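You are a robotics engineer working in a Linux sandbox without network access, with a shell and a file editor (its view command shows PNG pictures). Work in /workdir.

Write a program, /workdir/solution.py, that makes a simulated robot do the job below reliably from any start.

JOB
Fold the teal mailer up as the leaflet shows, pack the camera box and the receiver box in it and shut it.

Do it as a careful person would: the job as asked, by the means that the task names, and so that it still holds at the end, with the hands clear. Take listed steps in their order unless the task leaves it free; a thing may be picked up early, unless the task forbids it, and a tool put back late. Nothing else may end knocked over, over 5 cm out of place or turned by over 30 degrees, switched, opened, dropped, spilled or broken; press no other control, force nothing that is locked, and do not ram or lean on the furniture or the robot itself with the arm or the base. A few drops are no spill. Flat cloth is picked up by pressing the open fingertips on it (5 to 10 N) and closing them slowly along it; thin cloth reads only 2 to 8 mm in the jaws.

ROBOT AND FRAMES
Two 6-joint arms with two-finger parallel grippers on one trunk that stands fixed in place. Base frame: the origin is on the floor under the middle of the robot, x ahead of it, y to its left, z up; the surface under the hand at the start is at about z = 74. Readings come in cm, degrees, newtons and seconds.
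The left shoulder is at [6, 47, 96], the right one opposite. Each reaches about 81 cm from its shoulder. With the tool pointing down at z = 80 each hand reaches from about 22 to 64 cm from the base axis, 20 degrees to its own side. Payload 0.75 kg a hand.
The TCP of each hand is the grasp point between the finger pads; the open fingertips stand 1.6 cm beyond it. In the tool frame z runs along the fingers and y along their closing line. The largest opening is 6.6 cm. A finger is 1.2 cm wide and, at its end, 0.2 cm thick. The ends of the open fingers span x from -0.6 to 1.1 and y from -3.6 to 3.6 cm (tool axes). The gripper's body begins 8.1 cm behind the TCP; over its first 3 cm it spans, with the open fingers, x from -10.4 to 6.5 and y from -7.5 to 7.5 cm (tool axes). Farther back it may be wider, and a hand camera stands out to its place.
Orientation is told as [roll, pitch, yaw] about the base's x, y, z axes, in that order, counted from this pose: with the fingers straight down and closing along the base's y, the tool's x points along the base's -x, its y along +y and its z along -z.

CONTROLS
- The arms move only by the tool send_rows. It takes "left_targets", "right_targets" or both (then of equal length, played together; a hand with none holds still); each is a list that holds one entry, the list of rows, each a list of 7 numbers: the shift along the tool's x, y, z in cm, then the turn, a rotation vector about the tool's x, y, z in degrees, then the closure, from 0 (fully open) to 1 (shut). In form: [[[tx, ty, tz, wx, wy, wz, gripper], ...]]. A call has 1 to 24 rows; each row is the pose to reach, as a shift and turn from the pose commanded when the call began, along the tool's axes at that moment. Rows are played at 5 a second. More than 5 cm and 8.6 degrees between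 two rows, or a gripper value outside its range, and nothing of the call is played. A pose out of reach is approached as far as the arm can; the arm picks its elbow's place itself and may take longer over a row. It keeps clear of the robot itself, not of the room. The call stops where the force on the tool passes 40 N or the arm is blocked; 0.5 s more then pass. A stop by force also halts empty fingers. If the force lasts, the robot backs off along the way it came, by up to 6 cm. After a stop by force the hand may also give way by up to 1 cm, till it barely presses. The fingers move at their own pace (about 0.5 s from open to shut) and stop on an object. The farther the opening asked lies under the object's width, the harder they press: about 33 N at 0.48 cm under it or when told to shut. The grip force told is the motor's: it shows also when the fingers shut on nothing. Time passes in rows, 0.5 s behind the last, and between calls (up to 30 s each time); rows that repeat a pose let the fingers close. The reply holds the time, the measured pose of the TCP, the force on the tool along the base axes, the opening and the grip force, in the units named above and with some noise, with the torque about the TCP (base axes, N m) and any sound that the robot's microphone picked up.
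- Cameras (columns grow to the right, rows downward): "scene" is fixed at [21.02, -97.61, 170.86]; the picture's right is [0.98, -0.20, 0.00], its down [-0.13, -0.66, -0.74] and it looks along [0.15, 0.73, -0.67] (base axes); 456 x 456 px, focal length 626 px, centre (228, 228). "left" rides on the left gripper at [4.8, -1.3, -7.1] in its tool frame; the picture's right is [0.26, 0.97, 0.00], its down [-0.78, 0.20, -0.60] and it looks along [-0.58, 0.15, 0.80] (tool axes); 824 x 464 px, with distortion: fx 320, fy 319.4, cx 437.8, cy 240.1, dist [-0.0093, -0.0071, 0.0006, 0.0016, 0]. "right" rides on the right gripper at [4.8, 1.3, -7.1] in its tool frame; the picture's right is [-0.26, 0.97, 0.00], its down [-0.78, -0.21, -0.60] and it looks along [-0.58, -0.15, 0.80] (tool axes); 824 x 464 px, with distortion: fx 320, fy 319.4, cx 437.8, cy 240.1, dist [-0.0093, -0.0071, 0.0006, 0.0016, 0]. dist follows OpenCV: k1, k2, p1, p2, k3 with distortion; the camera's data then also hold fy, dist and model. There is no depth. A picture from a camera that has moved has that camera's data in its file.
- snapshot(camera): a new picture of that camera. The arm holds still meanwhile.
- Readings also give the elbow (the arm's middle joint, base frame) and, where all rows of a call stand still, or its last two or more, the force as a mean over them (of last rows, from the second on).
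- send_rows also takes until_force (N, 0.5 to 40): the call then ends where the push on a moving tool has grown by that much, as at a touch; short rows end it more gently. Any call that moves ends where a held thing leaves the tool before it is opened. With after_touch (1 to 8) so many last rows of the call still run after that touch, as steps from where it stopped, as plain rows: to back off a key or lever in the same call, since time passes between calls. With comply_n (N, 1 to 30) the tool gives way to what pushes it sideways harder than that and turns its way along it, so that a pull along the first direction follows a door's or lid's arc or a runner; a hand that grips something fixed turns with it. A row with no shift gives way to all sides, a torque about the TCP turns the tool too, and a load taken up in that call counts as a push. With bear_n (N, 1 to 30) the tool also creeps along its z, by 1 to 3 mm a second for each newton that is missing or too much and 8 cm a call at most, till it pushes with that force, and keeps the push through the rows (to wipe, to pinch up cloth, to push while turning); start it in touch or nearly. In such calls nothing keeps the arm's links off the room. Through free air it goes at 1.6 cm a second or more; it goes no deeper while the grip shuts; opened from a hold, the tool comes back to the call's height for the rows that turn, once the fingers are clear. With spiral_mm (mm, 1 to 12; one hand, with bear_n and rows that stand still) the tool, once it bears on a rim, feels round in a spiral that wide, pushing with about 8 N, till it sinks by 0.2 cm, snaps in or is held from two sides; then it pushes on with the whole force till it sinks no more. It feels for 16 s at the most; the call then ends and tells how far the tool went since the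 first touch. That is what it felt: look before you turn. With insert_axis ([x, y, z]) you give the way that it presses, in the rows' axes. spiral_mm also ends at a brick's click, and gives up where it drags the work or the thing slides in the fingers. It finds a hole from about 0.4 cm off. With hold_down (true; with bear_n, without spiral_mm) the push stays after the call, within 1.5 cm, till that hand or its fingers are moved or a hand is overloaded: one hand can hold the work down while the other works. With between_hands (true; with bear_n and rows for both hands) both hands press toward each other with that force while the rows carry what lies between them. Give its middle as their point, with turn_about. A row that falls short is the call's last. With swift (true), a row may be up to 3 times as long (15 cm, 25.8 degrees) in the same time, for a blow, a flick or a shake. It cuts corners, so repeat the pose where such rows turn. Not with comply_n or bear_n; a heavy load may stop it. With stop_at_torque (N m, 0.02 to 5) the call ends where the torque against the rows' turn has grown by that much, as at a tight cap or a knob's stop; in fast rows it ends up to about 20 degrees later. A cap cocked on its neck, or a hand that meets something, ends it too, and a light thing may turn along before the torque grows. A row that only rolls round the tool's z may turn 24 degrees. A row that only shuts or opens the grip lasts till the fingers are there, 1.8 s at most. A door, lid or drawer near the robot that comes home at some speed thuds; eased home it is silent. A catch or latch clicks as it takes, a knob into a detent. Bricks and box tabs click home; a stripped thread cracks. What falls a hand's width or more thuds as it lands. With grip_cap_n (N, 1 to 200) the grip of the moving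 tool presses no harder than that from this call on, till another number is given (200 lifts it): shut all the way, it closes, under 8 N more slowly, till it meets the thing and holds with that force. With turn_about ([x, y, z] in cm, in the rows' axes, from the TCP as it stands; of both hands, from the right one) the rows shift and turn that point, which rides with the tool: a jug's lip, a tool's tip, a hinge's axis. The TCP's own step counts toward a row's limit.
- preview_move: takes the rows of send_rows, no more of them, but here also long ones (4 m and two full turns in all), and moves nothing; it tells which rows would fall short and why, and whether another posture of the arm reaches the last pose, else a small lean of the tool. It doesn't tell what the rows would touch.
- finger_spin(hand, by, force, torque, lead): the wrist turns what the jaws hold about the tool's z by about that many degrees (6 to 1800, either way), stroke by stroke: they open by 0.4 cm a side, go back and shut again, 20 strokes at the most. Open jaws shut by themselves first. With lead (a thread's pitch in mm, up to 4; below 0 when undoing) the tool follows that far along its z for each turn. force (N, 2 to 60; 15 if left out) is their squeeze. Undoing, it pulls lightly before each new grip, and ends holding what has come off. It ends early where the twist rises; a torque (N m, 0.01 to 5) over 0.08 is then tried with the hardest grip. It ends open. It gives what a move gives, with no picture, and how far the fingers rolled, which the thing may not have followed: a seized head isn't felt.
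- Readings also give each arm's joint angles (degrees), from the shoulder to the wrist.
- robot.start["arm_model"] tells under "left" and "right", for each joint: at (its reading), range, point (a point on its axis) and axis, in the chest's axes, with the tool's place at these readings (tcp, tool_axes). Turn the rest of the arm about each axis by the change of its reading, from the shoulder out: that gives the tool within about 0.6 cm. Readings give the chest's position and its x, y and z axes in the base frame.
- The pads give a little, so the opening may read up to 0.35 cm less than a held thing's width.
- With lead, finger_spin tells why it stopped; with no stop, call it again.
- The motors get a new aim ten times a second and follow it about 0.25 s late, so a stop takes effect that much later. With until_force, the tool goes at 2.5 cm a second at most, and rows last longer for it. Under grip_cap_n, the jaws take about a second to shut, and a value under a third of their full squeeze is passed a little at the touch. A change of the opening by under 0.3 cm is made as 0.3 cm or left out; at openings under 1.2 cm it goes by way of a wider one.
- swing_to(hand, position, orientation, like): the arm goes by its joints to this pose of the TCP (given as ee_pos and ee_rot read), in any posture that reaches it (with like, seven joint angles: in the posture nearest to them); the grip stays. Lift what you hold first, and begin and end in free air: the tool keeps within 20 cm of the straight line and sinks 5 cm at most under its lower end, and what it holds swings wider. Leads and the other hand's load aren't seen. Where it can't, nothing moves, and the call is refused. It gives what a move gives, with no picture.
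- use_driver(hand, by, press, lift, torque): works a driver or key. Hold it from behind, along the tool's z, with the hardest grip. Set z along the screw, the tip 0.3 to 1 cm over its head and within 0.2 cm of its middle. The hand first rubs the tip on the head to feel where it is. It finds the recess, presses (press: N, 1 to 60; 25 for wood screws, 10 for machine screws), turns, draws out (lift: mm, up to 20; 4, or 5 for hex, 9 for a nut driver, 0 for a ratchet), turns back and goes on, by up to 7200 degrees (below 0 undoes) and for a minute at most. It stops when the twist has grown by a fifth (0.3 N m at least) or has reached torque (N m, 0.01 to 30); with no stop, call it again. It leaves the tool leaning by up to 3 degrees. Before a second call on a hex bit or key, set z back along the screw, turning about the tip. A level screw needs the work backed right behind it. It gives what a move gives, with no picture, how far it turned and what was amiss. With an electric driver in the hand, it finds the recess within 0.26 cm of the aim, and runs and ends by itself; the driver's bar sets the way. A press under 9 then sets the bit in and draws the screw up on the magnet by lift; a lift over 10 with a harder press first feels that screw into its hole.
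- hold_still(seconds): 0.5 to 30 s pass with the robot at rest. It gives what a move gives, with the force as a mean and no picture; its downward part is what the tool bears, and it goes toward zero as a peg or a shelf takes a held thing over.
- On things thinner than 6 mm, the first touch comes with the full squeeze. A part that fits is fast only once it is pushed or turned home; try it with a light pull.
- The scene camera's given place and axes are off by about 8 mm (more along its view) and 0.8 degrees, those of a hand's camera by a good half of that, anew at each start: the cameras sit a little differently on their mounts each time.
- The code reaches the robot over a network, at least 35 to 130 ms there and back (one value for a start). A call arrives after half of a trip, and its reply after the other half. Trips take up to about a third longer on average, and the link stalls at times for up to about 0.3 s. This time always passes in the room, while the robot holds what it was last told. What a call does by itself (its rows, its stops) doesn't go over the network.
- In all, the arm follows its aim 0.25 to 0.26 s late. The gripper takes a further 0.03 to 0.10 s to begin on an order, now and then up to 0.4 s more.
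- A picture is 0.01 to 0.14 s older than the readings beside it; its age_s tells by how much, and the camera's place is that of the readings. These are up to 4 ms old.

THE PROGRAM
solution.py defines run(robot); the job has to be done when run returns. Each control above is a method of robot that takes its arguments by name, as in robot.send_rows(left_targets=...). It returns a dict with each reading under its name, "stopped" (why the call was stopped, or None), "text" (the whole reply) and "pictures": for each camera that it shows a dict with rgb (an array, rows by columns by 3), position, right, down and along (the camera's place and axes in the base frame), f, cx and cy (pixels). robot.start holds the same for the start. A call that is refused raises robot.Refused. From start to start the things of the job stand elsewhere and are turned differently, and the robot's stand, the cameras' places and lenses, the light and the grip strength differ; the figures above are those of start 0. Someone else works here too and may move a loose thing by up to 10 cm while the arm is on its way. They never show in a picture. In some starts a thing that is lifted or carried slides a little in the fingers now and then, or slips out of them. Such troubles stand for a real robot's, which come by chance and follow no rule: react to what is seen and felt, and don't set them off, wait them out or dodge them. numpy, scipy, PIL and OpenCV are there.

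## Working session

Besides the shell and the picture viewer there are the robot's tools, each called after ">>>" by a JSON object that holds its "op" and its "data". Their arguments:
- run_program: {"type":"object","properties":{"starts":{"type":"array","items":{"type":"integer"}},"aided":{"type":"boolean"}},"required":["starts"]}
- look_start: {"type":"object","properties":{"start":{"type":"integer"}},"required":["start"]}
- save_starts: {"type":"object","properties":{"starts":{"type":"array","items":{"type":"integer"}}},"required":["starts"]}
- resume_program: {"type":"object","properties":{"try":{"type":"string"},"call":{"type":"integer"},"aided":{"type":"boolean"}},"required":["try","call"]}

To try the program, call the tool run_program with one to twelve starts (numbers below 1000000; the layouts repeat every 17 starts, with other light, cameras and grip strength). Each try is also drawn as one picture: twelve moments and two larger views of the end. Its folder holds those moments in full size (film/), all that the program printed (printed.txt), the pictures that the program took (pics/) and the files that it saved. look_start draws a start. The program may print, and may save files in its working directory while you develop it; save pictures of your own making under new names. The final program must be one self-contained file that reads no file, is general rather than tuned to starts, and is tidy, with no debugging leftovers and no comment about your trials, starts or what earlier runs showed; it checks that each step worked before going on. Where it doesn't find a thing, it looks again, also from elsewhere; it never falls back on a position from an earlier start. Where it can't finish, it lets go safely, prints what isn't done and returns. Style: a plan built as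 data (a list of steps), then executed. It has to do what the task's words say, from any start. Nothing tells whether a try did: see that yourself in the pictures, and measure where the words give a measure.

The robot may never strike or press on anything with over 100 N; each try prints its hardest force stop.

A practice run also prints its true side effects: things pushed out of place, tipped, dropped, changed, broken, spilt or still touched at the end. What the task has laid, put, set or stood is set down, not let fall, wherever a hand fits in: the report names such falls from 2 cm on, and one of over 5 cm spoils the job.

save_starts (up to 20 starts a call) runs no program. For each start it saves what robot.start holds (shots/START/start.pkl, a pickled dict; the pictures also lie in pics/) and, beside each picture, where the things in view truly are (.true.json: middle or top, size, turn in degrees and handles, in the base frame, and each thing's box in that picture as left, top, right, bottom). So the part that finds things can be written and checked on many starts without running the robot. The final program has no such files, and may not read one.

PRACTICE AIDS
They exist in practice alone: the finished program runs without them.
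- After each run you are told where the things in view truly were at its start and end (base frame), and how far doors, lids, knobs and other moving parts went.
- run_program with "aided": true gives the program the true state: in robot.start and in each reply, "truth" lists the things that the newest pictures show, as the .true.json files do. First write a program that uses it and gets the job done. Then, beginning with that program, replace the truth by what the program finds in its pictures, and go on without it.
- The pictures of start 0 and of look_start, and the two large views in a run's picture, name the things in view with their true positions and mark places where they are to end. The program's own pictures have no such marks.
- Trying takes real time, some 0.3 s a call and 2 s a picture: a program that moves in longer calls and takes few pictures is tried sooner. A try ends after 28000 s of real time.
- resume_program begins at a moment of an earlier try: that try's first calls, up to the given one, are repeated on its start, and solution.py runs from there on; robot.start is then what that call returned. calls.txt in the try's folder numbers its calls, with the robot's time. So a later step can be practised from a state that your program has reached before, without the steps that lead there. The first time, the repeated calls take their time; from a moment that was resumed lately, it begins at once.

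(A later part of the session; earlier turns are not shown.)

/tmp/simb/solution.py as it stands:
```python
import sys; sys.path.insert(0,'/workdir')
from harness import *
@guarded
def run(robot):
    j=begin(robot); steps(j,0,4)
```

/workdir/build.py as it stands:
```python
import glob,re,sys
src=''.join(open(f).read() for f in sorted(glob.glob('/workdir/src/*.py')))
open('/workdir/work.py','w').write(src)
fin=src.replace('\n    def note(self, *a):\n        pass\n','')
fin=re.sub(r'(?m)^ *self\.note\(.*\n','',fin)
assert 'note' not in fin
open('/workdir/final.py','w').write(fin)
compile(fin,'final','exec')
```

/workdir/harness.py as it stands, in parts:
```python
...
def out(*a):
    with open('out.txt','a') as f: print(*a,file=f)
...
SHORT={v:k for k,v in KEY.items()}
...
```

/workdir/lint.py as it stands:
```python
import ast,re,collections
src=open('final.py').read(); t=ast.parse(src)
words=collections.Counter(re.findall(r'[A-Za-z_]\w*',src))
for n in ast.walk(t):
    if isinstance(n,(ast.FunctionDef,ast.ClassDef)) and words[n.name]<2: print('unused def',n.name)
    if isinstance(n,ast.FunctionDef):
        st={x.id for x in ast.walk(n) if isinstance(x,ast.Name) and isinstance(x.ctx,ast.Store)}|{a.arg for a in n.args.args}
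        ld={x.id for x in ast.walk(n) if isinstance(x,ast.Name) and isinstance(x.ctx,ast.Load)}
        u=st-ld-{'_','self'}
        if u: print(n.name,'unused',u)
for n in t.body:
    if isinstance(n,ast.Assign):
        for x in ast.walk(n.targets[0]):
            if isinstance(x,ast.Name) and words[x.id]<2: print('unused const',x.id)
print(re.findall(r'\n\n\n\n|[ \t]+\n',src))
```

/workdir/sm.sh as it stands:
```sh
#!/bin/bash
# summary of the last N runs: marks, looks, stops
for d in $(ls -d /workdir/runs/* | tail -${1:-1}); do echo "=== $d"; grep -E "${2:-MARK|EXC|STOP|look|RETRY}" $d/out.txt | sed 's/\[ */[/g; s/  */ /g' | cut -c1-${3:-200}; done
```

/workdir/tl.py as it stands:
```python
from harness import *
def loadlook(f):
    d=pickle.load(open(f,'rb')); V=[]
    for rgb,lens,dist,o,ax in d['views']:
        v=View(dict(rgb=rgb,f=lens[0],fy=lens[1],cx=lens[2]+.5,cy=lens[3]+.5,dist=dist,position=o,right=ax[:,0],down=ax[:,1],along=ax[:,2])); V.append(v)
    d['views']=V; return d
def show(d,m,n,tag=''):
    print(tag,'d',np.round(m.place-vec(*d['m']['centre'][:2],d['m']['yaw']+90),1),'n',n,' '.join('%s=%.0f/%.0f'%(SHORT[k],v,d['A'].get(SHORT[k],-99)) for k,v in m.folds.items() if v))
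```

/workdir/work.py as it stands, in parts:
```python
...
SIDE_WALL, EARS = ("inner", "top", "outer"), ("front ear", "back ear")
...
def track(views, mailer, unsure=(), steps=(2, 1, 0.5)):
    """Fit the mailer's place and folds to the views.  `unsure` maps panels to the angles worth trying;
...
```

>>> {"op": "run_program", "data": {"starts": [236,237,257,1000], "aided": true}}

```text
start 236: the program ran to its end; ended at 346 s after 162 calls; force stops 0; side effects: none; picture: runs/115_start236/film.png
truly, at the start (base frame, cm): teal mailer middle [32.2, 5.6, 74.1], turned -97.0 degrees; camera box middle [37.2, 39.4, 75.0], turned -154.0 degrees; teal mailer inside top [32.6, 5.5, 74.3], turned -97.0 degrees; receiver box middle [29.9, -22.4, 74.9], turned -36.0 degrees; teal mailer left inner wall middle [34.5, 24.9, 74.1], turned to 0.0 degrees (shut 90.0, open 0.0); teal mailer right outer wall middle [30.8, -6.8, 74.1], turned to -0.0 degrees (shut 90.0, open 0.0); teal mailer left wall top middle [34.1, 21.4, 74.1], turned to 0.0 degrees (shut 90.0, open 0.0); teal mailer right front ear middle [22.3, -4.9, 74.1], turned to -0.0 degrees (shut 90.0, open 0.0); teal mailer right wall top middle [30.4, -10.3, 74.1], turned to 0.0 degrees (shut 90.0, open 0.0); teal mailer left back ear middle [42.2, 16.0, 74.1], turned to 0.0 degrees (shut 90.0, open 0.0); teal mailer left outer wall middle [33.7, 18.0, 74.1], turned to -0.0 degrees (shut 90.0, open 0.0); teal mailer right inner wall middle [30.0, -13.7, 74.1], turned to 0.0 degrees (shut 90.0, open 0.0); teal mailer right back ear middle [39.5, -6.9, 74.1], turned to 0.0 degrees (shut 90.0, open 0.0); teal mailer front wall middle [23.5, 6.6, 74.1], turned to 0.0 degrees (shut 90.0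, open 0.0); teal mailer left lid wing middle [50.8, 14.0, 74.1], turned to 0.0 degrees (shut 90.0, open 0.0); teal mailer back wall middle [41.0, 4.6, 74.1], turned to -0.0 degrees (shut 90.0, open 0.0)
truly, at the end (base frame, cm): teal mailer middle [40.0, 0.0, 74.2], turned -90.0 degrees; camera box middle [37.2, 39.4, 75.0], turned -154.0 degrees; teal mailer inside top [40.4, 0.0, 74.3], turned -90.0 degrees; teal mailer left lid wing middle [47.1, 10.5, 85.9], turned to 0.1 degrees (shut 90.0, open 0.0); teal mailer right lid wing middle [47.0, -10.5, 86.0], turned to 0.1 degrees (shut 90.0, open 0.0); teal mailer tuck flap middle [48.0, 0.0, 94.1], turned to -0.0 degrees (shut 90.0, open 0.0); teal mailer left front ear middle [34.1, 11.5, 77.2], turned to -5.6 degrees (shut 90.0, open 0.0); teal mailer right front ear middle [33.4, -11.4, 77.3], turned to -19.1 degrees (shut 90.0, open 0.0); teal mailer lid middle [47.0, 0.0, 85.9], turned to -0.0 degrees (shut 90.0, open 0.0); teal mailer left inner wall middle [40.0, 19.4, 74.2], turned to 0.2 degrees (shut 90.0, open 0.0); teal mailer right inner wall middle [39.9, -19.5, 74.1], turned to 0.4 degrees (shut 90.0, open 0.0); teal mailer left wall top middle [40.0, 15.9, 74.2], turned to 0.5 degrees (shut 90.0, open 0.0); teal mailer right wall top middle [39.9, -16.0, 74.2], turned to 0.3 degrees (shut 90.0, open 0.0); teal mailer left outer wall middle [40.0, 12.5, 74.2], turned to 0.5 degrees (shut 90.0, open 0.0); teal mailer right back ear middle [46.0, -11.5, 77.2], turned to -0.9 degrees (shut 90.0, open 0.0); teal mailer right outer wall middle [39.9, -12.5, 74.2], turned to -0.9 degrees (shut 90.0, open 0.0)
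truly, parts that move: teal mailer left inner wall turns from 90 (shut) to 0 (open) degrees: 0 at the start, 0 to 0.2 on the way, 0.2 at the end; teal mailer right outer wall turns from 90 (shut) to 0 (open) degrees: -0 at the start, -15.8 to 0.1 on the way, -0.9 at the end; teal mailer left wall top turns from 90 (shut) to 0 (open) degrees: 0 at the start, 0 to 0.6 on the way, 0.5 at the end; teal mailer right front ear turns from 90 (shut) to 0 (open) degrees: -0 at the start, -37.1 to 0.3 on the way, -19.1 at the end; teal mailer right wall top turns from 90 (shut) to 0 (open) degrees: 0 at the start, -0.4 to 4.7 on the way, 0.3 at the end; teal mailer left back ear turns from 90 (shut) to 0 (open) degrees: 0 at the start, -76.4 to 57.9 on the way, -35.7 at the end; teal mailer left outer wall turns from 90 (shut) to 0 (open) degrees: -0 at the start, -0.1 to 4.2 on the way, 0.5 at the end; teal mailer right inner wall turns from 90 (shut) to 0 (open) degrees: 0 at the start, 0 to 7 on the way, 0.4 at the end

start 237: the program ran to its end; ended at 355 s after 163 calls; force stops 0; side effects: none; picture: runs/115_start237/film.png
truly, at the start (base frame, cm): teal mailer middle [29.1, 5.7, 74.1], turned -94.0 degrees; camera box middle [31.6, 38.6, 75.0], turned -93.0 degrees; teal mailer inside top [29.5, 5.7, 74.3], turned -94.0 degrees; receiver box middle [29.5, -24.1, 74.9], turned -87.0 degrees; teal mailer left inner wall middle [30.4, 25.0, 74.1], turned to 0.0 degrees (shut 90.0, open 0.0); teal mailer left wall top middle [30.2, 21.6, 74.1], turned to 0.0 degrees (shut 90.0, open 0.0); teal mailer left back ear middle [38.5, 16.5, 74.1], turned to 0.0 degrees (shut 90.0, open 0.0); teal mailer left outer wall middle [29.9, 18.2,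 74.1], turned to -0.0 degrees (shut 90.0, open 0.0); teal mailer right outer wall middle [28.2, -6.8, 74.1], turned to -0.0 degrees (shut 90.0, open 0.0); teal mailer right wall top middle [27.9, -10.3, 74.1], turned to 0.0 degrees (shut 90.0, open 0.0); teal mailer right inner wall middle [27.7, -13.7, 74.1], turned to 0.0 degrees (shut 90.0, open 0.0); teal mailer left lid wing middle [47.2, 15.0, 74.1], turned to 0.0 degrees (shut 90.0, open 0.0); teal mailer right back ear middle [36.9, -6.4, 74.1], turned to 0.0 degrees (shut 90.0, open 0.0); teal mailer right front ear middle [19.6, -5.2, 74.1], turned to -0.0 degrees (shut 90.0, open 0.0); teal mailer left front ear middle [21.2, 17.8, 74.1], turned to -0.0 degrees (shut 90.0, open 0.0); teal mailer back wall middle [37.9, 5.1, 74.1], turned to -0.0 degrees (shut 90.0, open 0.0)
truly, at the end (base frame, cm): teal mailer middle [41.4, 0.9, 74.2], turned -89.0 degrees; teal mailer inside top [41.8, 0.9, 74.4], turned -89.0 degrees; teal mailer left lid wing middle [48.2, 11.7, 85.9], turned to 0.0 degrees (shut 90.0, open 0.0); teal mailer right lid wing middle [48.6, -9.4, 86.0], turned to 0.1 degrees (shut 90.0, open 0.0); teal mailer right front ear middle [35.1, -10.5, 77.3], turned to -19.9 degrees (shut 90.0, open 0.0); teal mailer tuck flap middle [49.4, 1.2, 94.1], turned to -0.0 degrees (shut 90.0, open 0.0); teal mailer left front ear middle [35.3, 12.3, 77.2], turned to -4.8 degrees (shut 90.0, open 0.0); teal mailer right inner wall middle [41.7, -18.5, 74.1], turned to 0.5 degrees (shut 90.0, open 0.0); teal mailer left inner wall middle [41.0, 20.3, 74.2], turned to 0.2 degrees (shut 90.0, open 0.0); teal mailer lid middle [48.4, 1.1, 85.9], turned to 0.0 degrees (shut 90.0, open 0.0); teal mailer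 right wall top middle [41.7, -15.0, 74.2], turned to 0.5 degrees (shut 90.0, open 0.0); teal mailer left wall top middle [41.0, 16.9, 74.2], turned to 0.5 degrees (shut 90.0, open 0.0); teal mailer left outer wall middle [41.1, 13.4, 74.2], turned to 0.6 degrees (shut 90.0, open 0.0); teal mailer right outer wall middle [41.6, -11.6, 74.2], turned to -1.3 degrees (shut 90.0, open 0.0); teal mailer right back ear middle [47.6, -10.4, 77.3], turned to -0.9 degrees (shut 90.0, open 0.0); teal mailer front wall middle [35.7, 0.8, 77.3], turned to 90.2 degrees (shut 90.0, open 0.0)
truly, parts that move: teal mailer left inner wall turns from 90 (shut) to 0 (open) degrees: 0 at the start, 0 to 0.2 on the way, 0.2 at the end; teal mailer left wall top turns from 90 (shut) to 0 (open) degrees: 0 at the start, 0 to 0.6 on the way, 0.5 at the end; teal mailer left back ear turns from 90 (shut) to 0 (open) degrees: 0 at the start, -77.1 to 57.3 on the way, -35.3 at the end; teal mailer left outer wall turns from 90 (shut) to 0 (open) degrees: -0 at the start, -0.1 to 4.2 on the way, 0.6 at the end; teal mailer right outer wall turns from 90 (shut) to 0 (open) degrees: -0 at the start, -15.8 to 0.1 on the way, -1.3 at the end; teal mailer right wall top turns from 90 (shut) to 0 (open) degrees: 0 at the start, -0.5 to 4.7 on the way, 0.5 at the end; teal mailer right inner wall turns from 90 (shut) to 0 (open) degrees: 0 at the start, 0 to 6.9 on the way, 0.5 at the end; teal mailer left lid wing turns from 90 (shut) to 0 (open) degrees: 0 at the start, 0 to 0.1 on the way, 0 at the end

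start 257: the program ran to its end; ended at 367 s after 174 calls; force stops 0; side effects: none; picture: runs/115_start257/film.png
truly, at the start (base frame, cm): teal mailer middle [29.5, -1.4, 74.1], turned -60.0 degrees; camera box middle [29.9, 28.6, 75.0], turned 31.0 degrees; teal mailer inside top [29.9, -1.2, 74.3], turned -60.0 degrees; receiver box middle [27.3, -28.2, 74.9], turned 94.0 degrees; teal mailer left back ear middle [31.3, 12.8, 74.1], turned to 0.0 degrees (shut 90.0, open 0.0); teal mailer right inner wall middle [39.1, -18.3, 74.1], turned to 0.0 degrees (shut 90.0, open 0.0); teal mailer right wall top middle [37.4, -15.3, 74.1], turned to 0.0 degrees (shut 90.0, open 0.0); teal mailer left lid wing middle [39.5, 16.4, 74.1], turned to 0.0 degrees (shut 90.0, open 0.0); teal mailer left outer wall middle [23.3, 9.4, 74.1], turned to -0.0 degrees (shut 90.0, open 0.0); teal mailer left wall top middle [21.6, 12.4, 74.1], turned to 0.0 degrees (shut 90.0, open 0.0); teal mailer back wall middle [37.2, 2.9, 74.1], turned to -0.0 degrees (shut 90.0, open 0.0); teal mailer right outer wall middle [35.7, -12.3, 74.1], turned to -0.0 degrees (shut 90.0, open 0.0); teal mailer left inner wall middle [19.9, 15.4, 74.1], turned to 0.0 degrees (shut 90.0, open 0.0); teal mailer right front ear middle [27.7, -15.7, 74.1], turned to -0.0 degrees (shut 90.0, open 0.0); teal mailer lid middle [44.7, 7.2, 74.1], turned to -0.0 degrees (shut 90.0, open 0.0); teal mailer right back ear middle [42.7, -7.1, 74.1], turned to 0.0 degrees (shut 90.0, open 0.0)
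truly, at the end (base frame, cm): teal mailer middle [40.8, 0.1, 74.2], turned -89.0 degrees; teal mailer inside top [41.2, 0.1, 74.3], turned -89.0 degrees; receiver box middle [36.1, -43.1, 74.9], turned -180.0 degrees; teal mailer left lid wing middle [47.8, 10.8, 85.9], turned to 0.1 degrees (shut 90.0, open 0.0); teal mailer right lid wing middle [48.2, -10.2, 85.9], turned to 0.1 degrees (shut 90.0, open 0.0); teal mailer right front ear middle [34.5, -11.3, 77.2], turned to -20.9 degrees (shut 90.0, open 0.0); teal mailer tuck flap middle [49.1, 0.3, 94.1], turned to -0.0 degrees (shut 90.0, open 0.0); teal mailer left front ear middle [34.8, 11.5, 77.2], turned to -5.4 degrees (shut 90.0, open 0.0); teal mailer right inner wall middle [41.2, -19.3, 74.1], turned to 0.2 degrees (shut 90.0, open 0.0); teal mailer left inner wall middle [40.5, 19.6, 74.3], turned to 0.0 degrees (shut 90.0, open 0.0); teal mailer lid middle [48.0, 0.3, 85.9], turned to 0.0 degrees (shut 90.0, open 0.0); teal mailer right wall top middle [41.1, -15.8, 74.2], turned to -0.1 degrees (shut 90.0, open 0.0); teal mailer left wall top middle [40.5, 16.1, 74.2], turned to 0.6 degrees (shut 90.0, open 0.0); teal mailer right outer wall middle [41.1, -12.4, 74.2], turned to -0.2 degrees (shut 90.0, open 0.0); teal mailer left outer wall middle [40.6, 12.6, 74.2], turned to 0.5 degrees (shut 90.0, open 0.0); teal mailer right back ear middle [47.1, -11.2, 77.2], turned to -0.9 degrees (shut 90.0, open 0.0)
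truly, parts that move: teal mailer left back ear turns from 90 (shut) to 0 (open) degrees: 0 at the start, -76.3 to 57.7 on the way, -36.3 at the end; teal mailer right inner wall turns from 90 (shut) to 0 (open) degrees: 0 at the start, 0 to 6.8 on the way, 0.2 at the end; teal mailer right wall top turns from 90 (shut) to 0 (open) degrees: 0 at the start, -0.5 to 4.6 on the way, -0.1 at the end; teal mailer left lid wing turns from 90 (shut) to 0 (open) degrees: 0 at the start, 0 to 0.1 on the way, 0.1 at the end; teal mailer left outer wall turns from 90 (shut) to 0 (open) degrees: -0 at the start, -0.1 to 4.1 on the way, 0.5 at the end; teal mailer left wall top turns from 90 (shut) to 0 (open) degrees: 0 at the start, 0 to 0.7 on the way, 0.6 at the end; teal mailer back wall turns from 90 (shut) to 0 (open) degrees: -0 at the start, -0 to 142.7 on the way, 79.8 at the end; teal mailer right outer wall turns from 90 (shut) to 0 (open) degrees: -0 at the start, -15.4 to 0.4 on the way, -0.2 at the end

start 1000: the program ran to its end; ended at 364 s after 173 calls; force stops 0; side effects: none; picture: runs/115_start1000/film.png
truly, at the start (base frame, cm): teal mailer middle [31.6, 2.2, 74.1], turned -128.0 degrees; camera box middle [36.0, 37.3, 75.0], turned 158.0 degrees; teal mailer inside top [31.9, 1.9, 74.3], turned -128.0 degrees; receiver box middle [36.6, -32.0, 74.9], turned -101.0 degrees; teal mailer right back ear middle [31.4, -12.2, 74.1], turned to 0.0 degrees (shut 90.0, open 0.0); teal mailer right lid wing middle [38.9, -16.9, 74.1], turned to 0.0 degrees (shut 90.0, open 0.0); teal mailer back wall middle [38.6, -3.2, 74.1], turned to -0.0 degrees (shut 90.0, open 0.0); teal mailer right outer wall middle [23.9, -7.7, 74.1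], turned to -0.0 degrees (shut 90.0, open 0.0); teal mailer right wall top middle [21.8, -10.4, 74.1], turned to 0.0 degrees (shut 90.0, open 0.0); teal mailer lid middle [45.4, -8.6, 74.1], turned to -0.0 degrees (shut 90.0, open 0.0); teal mailer right inner wall middle [19.7, -13.1, 74.1], turned to 0.0 degrees (shut 90.0, open 0.0); teal mailer right front ear middle [17.7, -1.5, 74.1], turned to -0.0 degrees (shut 90.0, open 0.0); teal mailer tuck flap middle [51.9, -13.7, 74.1], turned to -0.0 degrees (shut 90.0, open 0.0); teal mailer left front ear middle [31.9, 16.6, 74.1], turned to -0.0 degrees (shut 90.0, open 0.0); teal mailer front wall middle [24.7, 7.6, 74.1], turned to 0.0 degrees (shut 90.0, open 0.0); teal mailer left back ear middle [45.5, 5.9, 74.1], turned to 0.0 degrees (shut 90.0, open 0.0)
truly, at the end (base frame, cm): teal mailer middle [41.3, 0.2, 74.2], turned -90.0 degrees; camera box middle [36.3, 42.9, 75.0], turned -179.0 degrees; teal mailer inside top [41.7, 0.2, 74.3], turned -90.0 degrees; receiver box middle [35.8, -43.1, 74.9], turned 179.0 degrees; teal mailer left lid wing middle [48.6, 10.7, 85.9], turned to 0.0 degrees (shut 90.0, open 0.0); teal mailer right lid wing middle [48.5, -10.3, 85.9], turned to 0.1 degrees (shut 90.0, open 0.0); teal mailer right front ear middle [34.8, -11.1, 77.2], turned to -19.4 degrees (shut 90.0, open 0.0); teal mailer left front ear middle [35.5, 11.7, 77.2], turned to -4.7 degrees (shut 90.0, open 0.0); teal mailer tuck flap middle [49.7, 0.2, 94.0], turned to -0.0 degrees (shut 90.0, open 0.0); teal mailer right inner wall middle [41.3, -19.2, 74.1], turned to 0.2 degrees (shut 90.0, open 0.0); teal mailer left inner wall middle [41.4, 19.6, 74.3], turned to 0.1 degrees (shut 90.0, open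 0.0); teal mailer right wall top middle [41.3, -15.8, 74.2], turned to -0.2 degrees (shut 90.0, open 0.0); teal mailer left wall top middle [41.4, 16.2, 74.2], turned to 0.6 degrees (shut 90.0, open 0.0); teal mailer lid middle [48.6, 0.2, 85.8], turned to 0.0 degrees (shut 90.0, open 0.0); teal mailer left outer wall middle [41.4, 12.7, 74.2], turned to 0.5 degrees (shut 90.0, open 0.0); teal mailer right outer wall middle [41.3, -12.3, 74.2], turned to 0.0 degrees (shut 90.0, open 0.0)
truly, parts that move: teal mailer right back ear turns from 90 (shut) to 0 (open) degrees: 0 at the start, -14.2 to 0.2 on the way, -0.9 at the end; teal mailer right lid wing turns from 90 (shut) to 0 (open) degrees: 0 at the start, 0 to 0.1 on the way, 0.1 at the end; teal mailer back wall turns from 90 (shut) to 0 (open) degrees: -0 at the start, -0 to 142.8 on the way, 79.8 at the end; teal mailer right outer wall turns from 90 (shut) to 0 (open) degrees: -0 at the start, -13.3 to 0.2 on the way, 0 at the end; teal mailer right wall top turns from 90 (shut) to 0 (open) degrees: 0 at the start, -0.6 to 3.9 on the way, -0.2 at the end; teal mailer lid turns from 90 (shut) to 0 (open) degrees: -0 at the start, -0 to -0 on the way, 0 at the end; teal mailer right inner wall turns from 90 (shut) to 0 (open) degrees: 0 at the start, 0 to 6 on the way, 0.2 at the end; teal mailer right front ear turns from 90 (shut) to 0 (open) degrees: -0 at the start, -37.5 to 0.7 on the way, -19.4 at the end
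```

```bash
cd /workdir; cp old/final_113.py solution.py; ./sm.sh 4 'RETRY|STOP|EXC| (low|in|shut) l|MARK s7' 130
```

```text
=== /workdir/runs/115_start1000
106 low l tip[8.7 15.4 0.5] e[-0.1 0.1 -0.1] F[-6 3 3] w6.60/0 LBe=12
107 in l tip[8.9 12.7 2. ] e[0.1 0.5 -0.1] F[-5 5 1] w6.60/0 LBe=33
109 shut l tip[8.5 10. 2. ] e[-0.1 -0.2 -0. ] F[11 -8 0] w0.20/33 Rt=0 LBe=57
152 low l tip[-8.9 15.2 0.7] e[-0.1 -0.1 0.1] F[-1 1 4] w6.60/0 LFe=17
153 in l tip[-8.7 12.7 2. ] e[0.1 0.6 -0.1] F[1 1 -4] w6.60/0 LFe=36
155 shut l tip[-8.8 9.5 2.2] e[-0.1 -0.2 -0.1] F[4 -8 -3] w0.17/32 LFe=72 LBe=-35 M=(41.4,0.0,74.2,0.0,0)
MARK s7 call 173 t=363 LFe=-5 RFe=-19 LBe=-36 F=89 B=80
=== /workdir/runs/115_start236
93 low l tip[8.8 15.5 0.4] e[-0. 0.2 -0.2] F[-8 4 2] w6.59/0 LBe=12
94 in l tip[8.9 12.6 2. ] e[0.1 0.5 -0.1] F[-7 5 1] w6.59/0 LBe=36
96 shut l tip[8.6 10.1 1.9] e[-0. -0.1 -0.1] F[12 -8 -1] w0.18/33 LBe=58 M=(29.7,-0.2,74.2,0.0,0)
140 low l tip[-8.9 15.3 0.6] e[-0.1 0. 0. ] F[-1 3 3] w6.59/0 LFe=15
141 in l tip[-8.6 12.8 1.9] e[0.3 0.7 -0.2] F[0 4 -4] w6.59/0 LFe=36
143 shut l tip[-8.7 9.6 2.1] e[-0.1 -0.1 -0.1] F[5 -11 -4] w0.20/33 LBe=-36 LFe=72
MARK s7 call 162 t=346 LFe=-6 RFe=-19 LBe=-36 F=90 B=83
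=== /workdir/runs/115_start237
96 low l tip[8.8 15.5 0.4] e[0. 0.2 -0.2] F[-7 3 2] w6.59/0 LBe=14
97 in l tip[8.9 12.7 1.9] e[0.1 0.6 -0.2] F[-5 5 1] w6.59/0 LBe=34
99 shut l tip[8.5 10.1 1.9] e[-0.1 -0.1 -0.1] F[10 -8 0] w0.19/33 LBe=57 M=(30.4,0.6,74.2,0.0,0)
141 low l tip[-8.9 15.4 0.5] e[-0.1 0.1 -0.1] F[-1 2 2] w6.59/0 LFe=16
142 in l tip[-8.6 12.8 1.9] e[0.3 0.7 -0.2] F[0 4 -4] w6.59/0 LFe=37
144 shut l tip[-8.8 9.6 2.1] e[-0.1 -0.1 -0.1] F[4 -11 -4] w0.19/33 LBe=-36 LFe=72
MARK s7 call 163 t=355 LFe=-5 RFe=-20 LBe=-35 F=90 B=84
=== /workdir/runs/115_start257
107 low l tip[8.7 15.6 0.3] e[-0.1 0.2 -0.2] F[-6 4 3] w6.60/0 LBe=13
108 in l tip[9. 12.8 1.7] e[0.2 0.7 -0.4] F[-3 5 1] w6.60/0 LBe=30
110 shut l tip[8.5 10. 1.9] e[-0.1 -0.1 -0.1] F[10 -9 0] w0.19/33 LBe=57 M=(29.6,0.0,74.2,2.0,0)
152 low l tip[-8.8 15.4 0.5] e[-0. 0.1 -0. ] F[-2 3 4] w6.58/0 LFe=14
153 in l tip[-8.5 12.9 1.8] e[0.3 0.8 -0.4] F[0 5 -2] w6.60/1 LFe=35
155 shut l tip[-8.8 9.6 2.1] e[-0.1 -0.1 -0.1] F[4 -10 -5] w0.18/33 LBe=-36 LFe=72 M=(40.8,-0.1,74.2,1.0,0)
MARK s7 call 174 t=367 LFe=-5 RFe=-21 LBe=-36 F=91 B=82
```

```bash
cd /workdir; ls pics | grep -i -E 'leaf' ; ls runs/113_start1000/film | head -20 | tr '\n' ' '
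```

```text
leaf.png
00_0s.png 01_35s.png 02_73s.png 03_103s.png 04_147s.png 05_241s.png 06_339s.png 07_491s.png 08_678s.png 09_794s.png 10_932s.png 11_1089s.png 
```

View /workdir/pics/leaf.png

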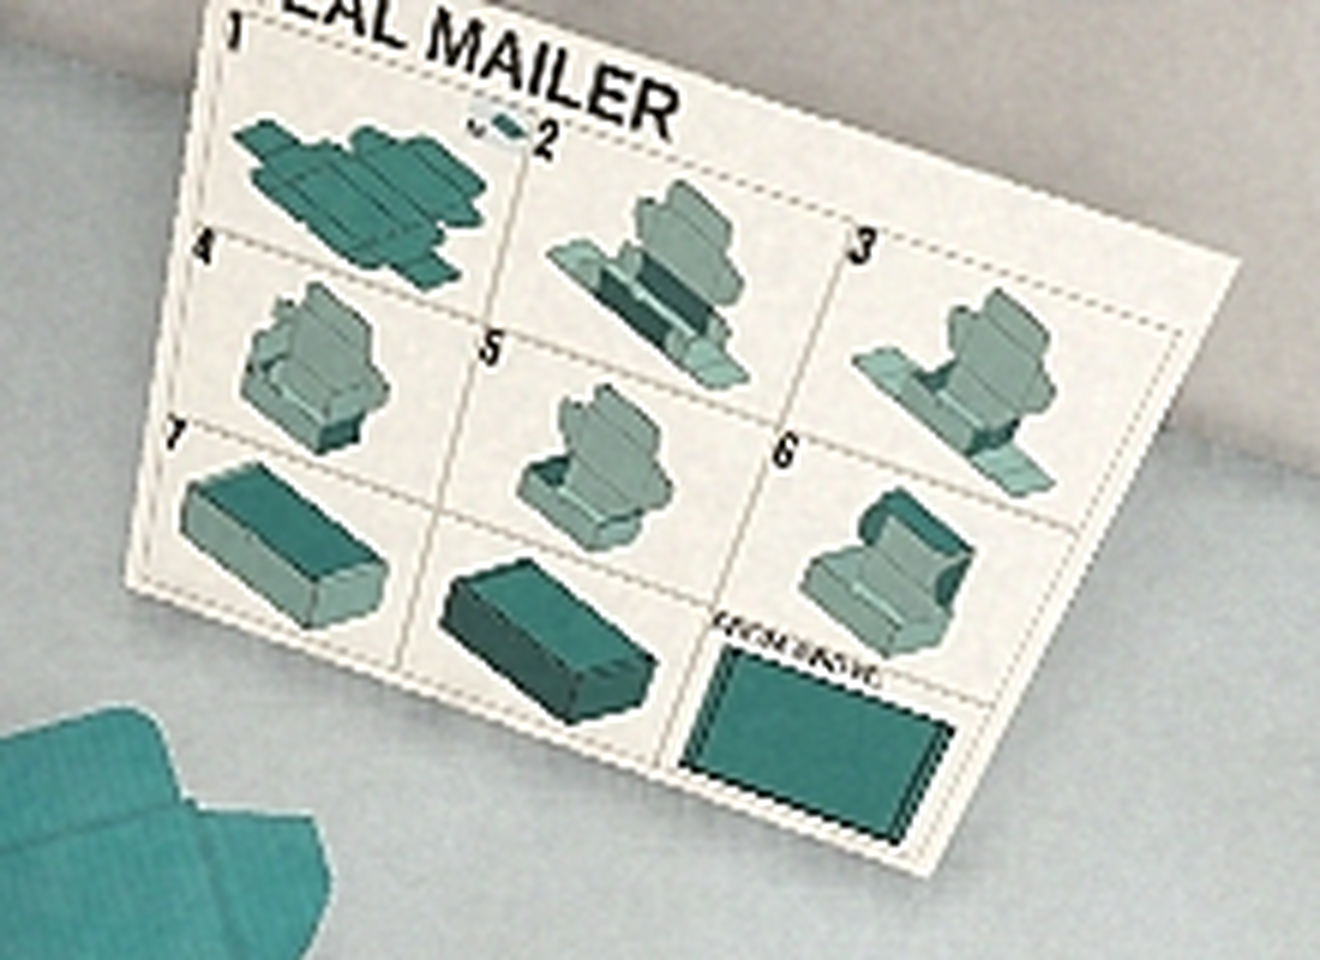

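```bash
cd /workdir; python3 build.py; python3 lint.py; awk 'length>120' final.py; grep -n -E '#' final.py | grep -v -- '-----' | cut -c1-170; grep -n -i -E 'start [0-9]|trial|earlier|debug|open\(|truth|pickle' final.py
```

```text
unused def run
[]
99:JOINT_STIFFNESS = vec(66, 210, 210, 40, 150, 10)      # N m per radian
101:THINNEST = 0.08                                       # the least opening that reads with card in the jaws
102:TIP = vec(0.22, 0, 1.57)                              # between the fingertips, in the tool frame
105:# A goal for a hand: the tool's point `tip` goes to `point`, with these axes and this opening,
106:# while the hand pushes with the force `push`.
323:# A panel of the flat blank: its parent, a point on its crease, the crease's axis, its outline.
500:# Edge samples of the mailer matched in a picture: their panels, their points in the flat blank,
501:# the pixels where they were found and the edges' normals there.
669:# Joint angles for either arm: out of the way, over the mailer, and the poses that it is surveyed from.
820:# The ends of the tray, by the sign of their X.
823:# For raising a wall by its ear: the fingers' slant on the ear, and the ear's angle at each angle of the wall.
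829:# How the hand stands at each angle of the panel that it works on.
830:EAR_PUSH = {-45: (-108, 52, 0), 20: (-100, 52, 0), 90: (-78, 52, 0), 145: (-70, 54, -10)}    # heading, lean, spin
831:EAR_GRIPS = {"back": {90: (35, 90)},                                                         # lean, spin
833:INNER_PUSH = {82: (60, -0.5, -80, 34), 108: (80, -0.3, -78, 33),                             # top, x, heading, lean
836:# Where and how a hand pins the mailer: x, y and the tool's axes.
1101:# A box to pack: the hand on its side, its length, width and height, how far to that side it goes,
1102:# the share of its print that must be seen, and the print on its top as rectangles
1103:# (x0, x1, y0, y1, brightness against the table, yellowness).
1114:# Places (x, y, yaw) on the left, mirrored for the right: where a hand looks for its box from, and where it parks it.
1470:# A step: what it does, the method that does it, and the panels that a failed attempt leaves loose,
1471:# each with the angle that it most likely springs back to.
```

```bash
cd /workdir; cat > t42.py <<'E'
from tl import *
import glob,re
for r in sorted(glob.glob('runs/110_*')):
    txt=open(r+'/out.txt').read(); M={int(a):int(b) for a,b in re.findall(r'MARK s(\d+) call (\d+)',txt)}
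    res=[]
    for st,side,fake in ((9,1,0),(10,-1,0),(8,1,1),(9,-1,1)):
        d=loadlook(r+'/look_%d.pkl'%M[st]); m=d['mailer']
        if fake: m.folds.update({(e,side):88 for e in EARS})
        m2=m
        for _ in range(3): m2,n=track(d['views'],m2,{(e,side):range(-15,91,15) for e in EARS})
        res.append(' '.join('%.0f/%.0f'%(m2.folds[e,side],d['A'].get(SHORT[e,side],0)) for e in EARS)+' n%d'%n+' dp%.1f'%np.abs((m2.place-track(d['views'],loadlook(r+'/look_%d.pkl'%M[st])['mailer'])[0].place)/[1,1,5]).max())
    print(r[-3:],' | '.join(res))
E
python3 t42.py
```

```text
207 83/84 85/85 n389 dp0.0 | 88/84 90/84 n422 dp0.0 | 86/-5 89/-36 n376 dp0.0 | 90/-19 86/-1 n375 dp0.0
213 87/80 89/85 n405 dp0.0 | 97/84 89/85 n458 dp0.0 | 86/-5 88/-39 n397 dp0.0 | 95/-18 85/-1 n368 dp0.0
215 100/84 90/85 n467 dp0.0 | 81/85 87/85 n474 dp0.0 | 86/-5 92/-38 n419 dp0.0 | 85/-20 93/-1 n436 dp0.0
225 85/84 86/84 n403 dp0.0 | 90/83 90/85 n427 dp0.0 | 87/-3 89/-37 n376 dp0.0 | 89/-15 87/-1 n373 dp0.0
234 86/80 86/84 n403 dp0.0 | 99/84 89/83 n410 dp0.0 | 87/-3 84/-37 n388 dp0.0 | 89/-16 88/-1 n372 dp0.0
235 99/85 92/86 n460 dp0.0 | 84/72 88/84 n489 dp0.0 | 87/-4 89/-38 n441 dp0.0 | 87/-14 95/-1 n398 dp0.0
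236 85/84 89/84 n425 dp0.0 | 89/77 89/84 n438 dp0.0 | 87/-5 89/-37 n396 dp0.0 | 93/-19 87/-1 n381 dp0.0
237 86/84 93/85 n424 dp0.0 | 96/83 89/85 n457 dp0.0 | 87/-4 88/-37 n403 dp0.0 | 89/-19 87/-1 n387 dp0.0
245 95/80 85/84 n372 dp0.0 | 97/85 88/86 n418 dp0.0 | 86/-2 89/-38 n392 dp0.0 | 88/-16 83/-1 n383 dp0.0
248 86/77 88/84 n389 dp0.0 | 97/85 91/87 n458 dp0.0 | 87/-2 88/-37 n407 dp0.0 | 95/-14 -2/-1 n398 dp0.0
257 85/84 87/83 n434 dp0.0 | 95/77 85/83 n452 dp0.0 | 87/-4 100/-41 n441 dp0.0 | 95/-20 -1/-1 n408 dp0.0
t28 87/84 88/85 n415 dp0.0 | 81/85 92/85 n410 dp0.0 | 87/-6 87/-37 n393 dp0.0 | 91/-20 87/-1 n398 dp0.0
```

```bash
cd /workdir && ls && wc -l src/*.py
```

```text
__pycache__
build.py
cl.py
dev.py
dev_solution.py
ed.py
fake.py
final.py
harness.py
lg.py
lib.py
lint.py
mont.py
o.sh
old
opt.py
packed.py
pic.py
pics
runs
shots
sim.py
sm.sh
solution.py
src
st3.py
start0
t1.py
t10.py
t11.py
t12.py
t13.py
t14.py
t15.py
t16.py
t17.py
t18.py
t19.py
t2.py
t20.py
t21.py
t22.py
t23.py
t24.py
t25.py
t3.py
t30.py
t31.py
t32.py
t33.py
t34.py
t35.py
t4.py
t40.py
t41.py
t42.py
t5.py
t6.py
t7.py
t8.py
t9.py
tl.py
vis.py
work.py
  307 src/a_base.py
  107 src/b_model.py
  250 src/c_vision.py
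  152 src/d_job.py
  315 src/e_fold.py
  163 src/f_pack.py
  123 src/g_shut.py
  139 src/h_plan.py
 1556 total
```

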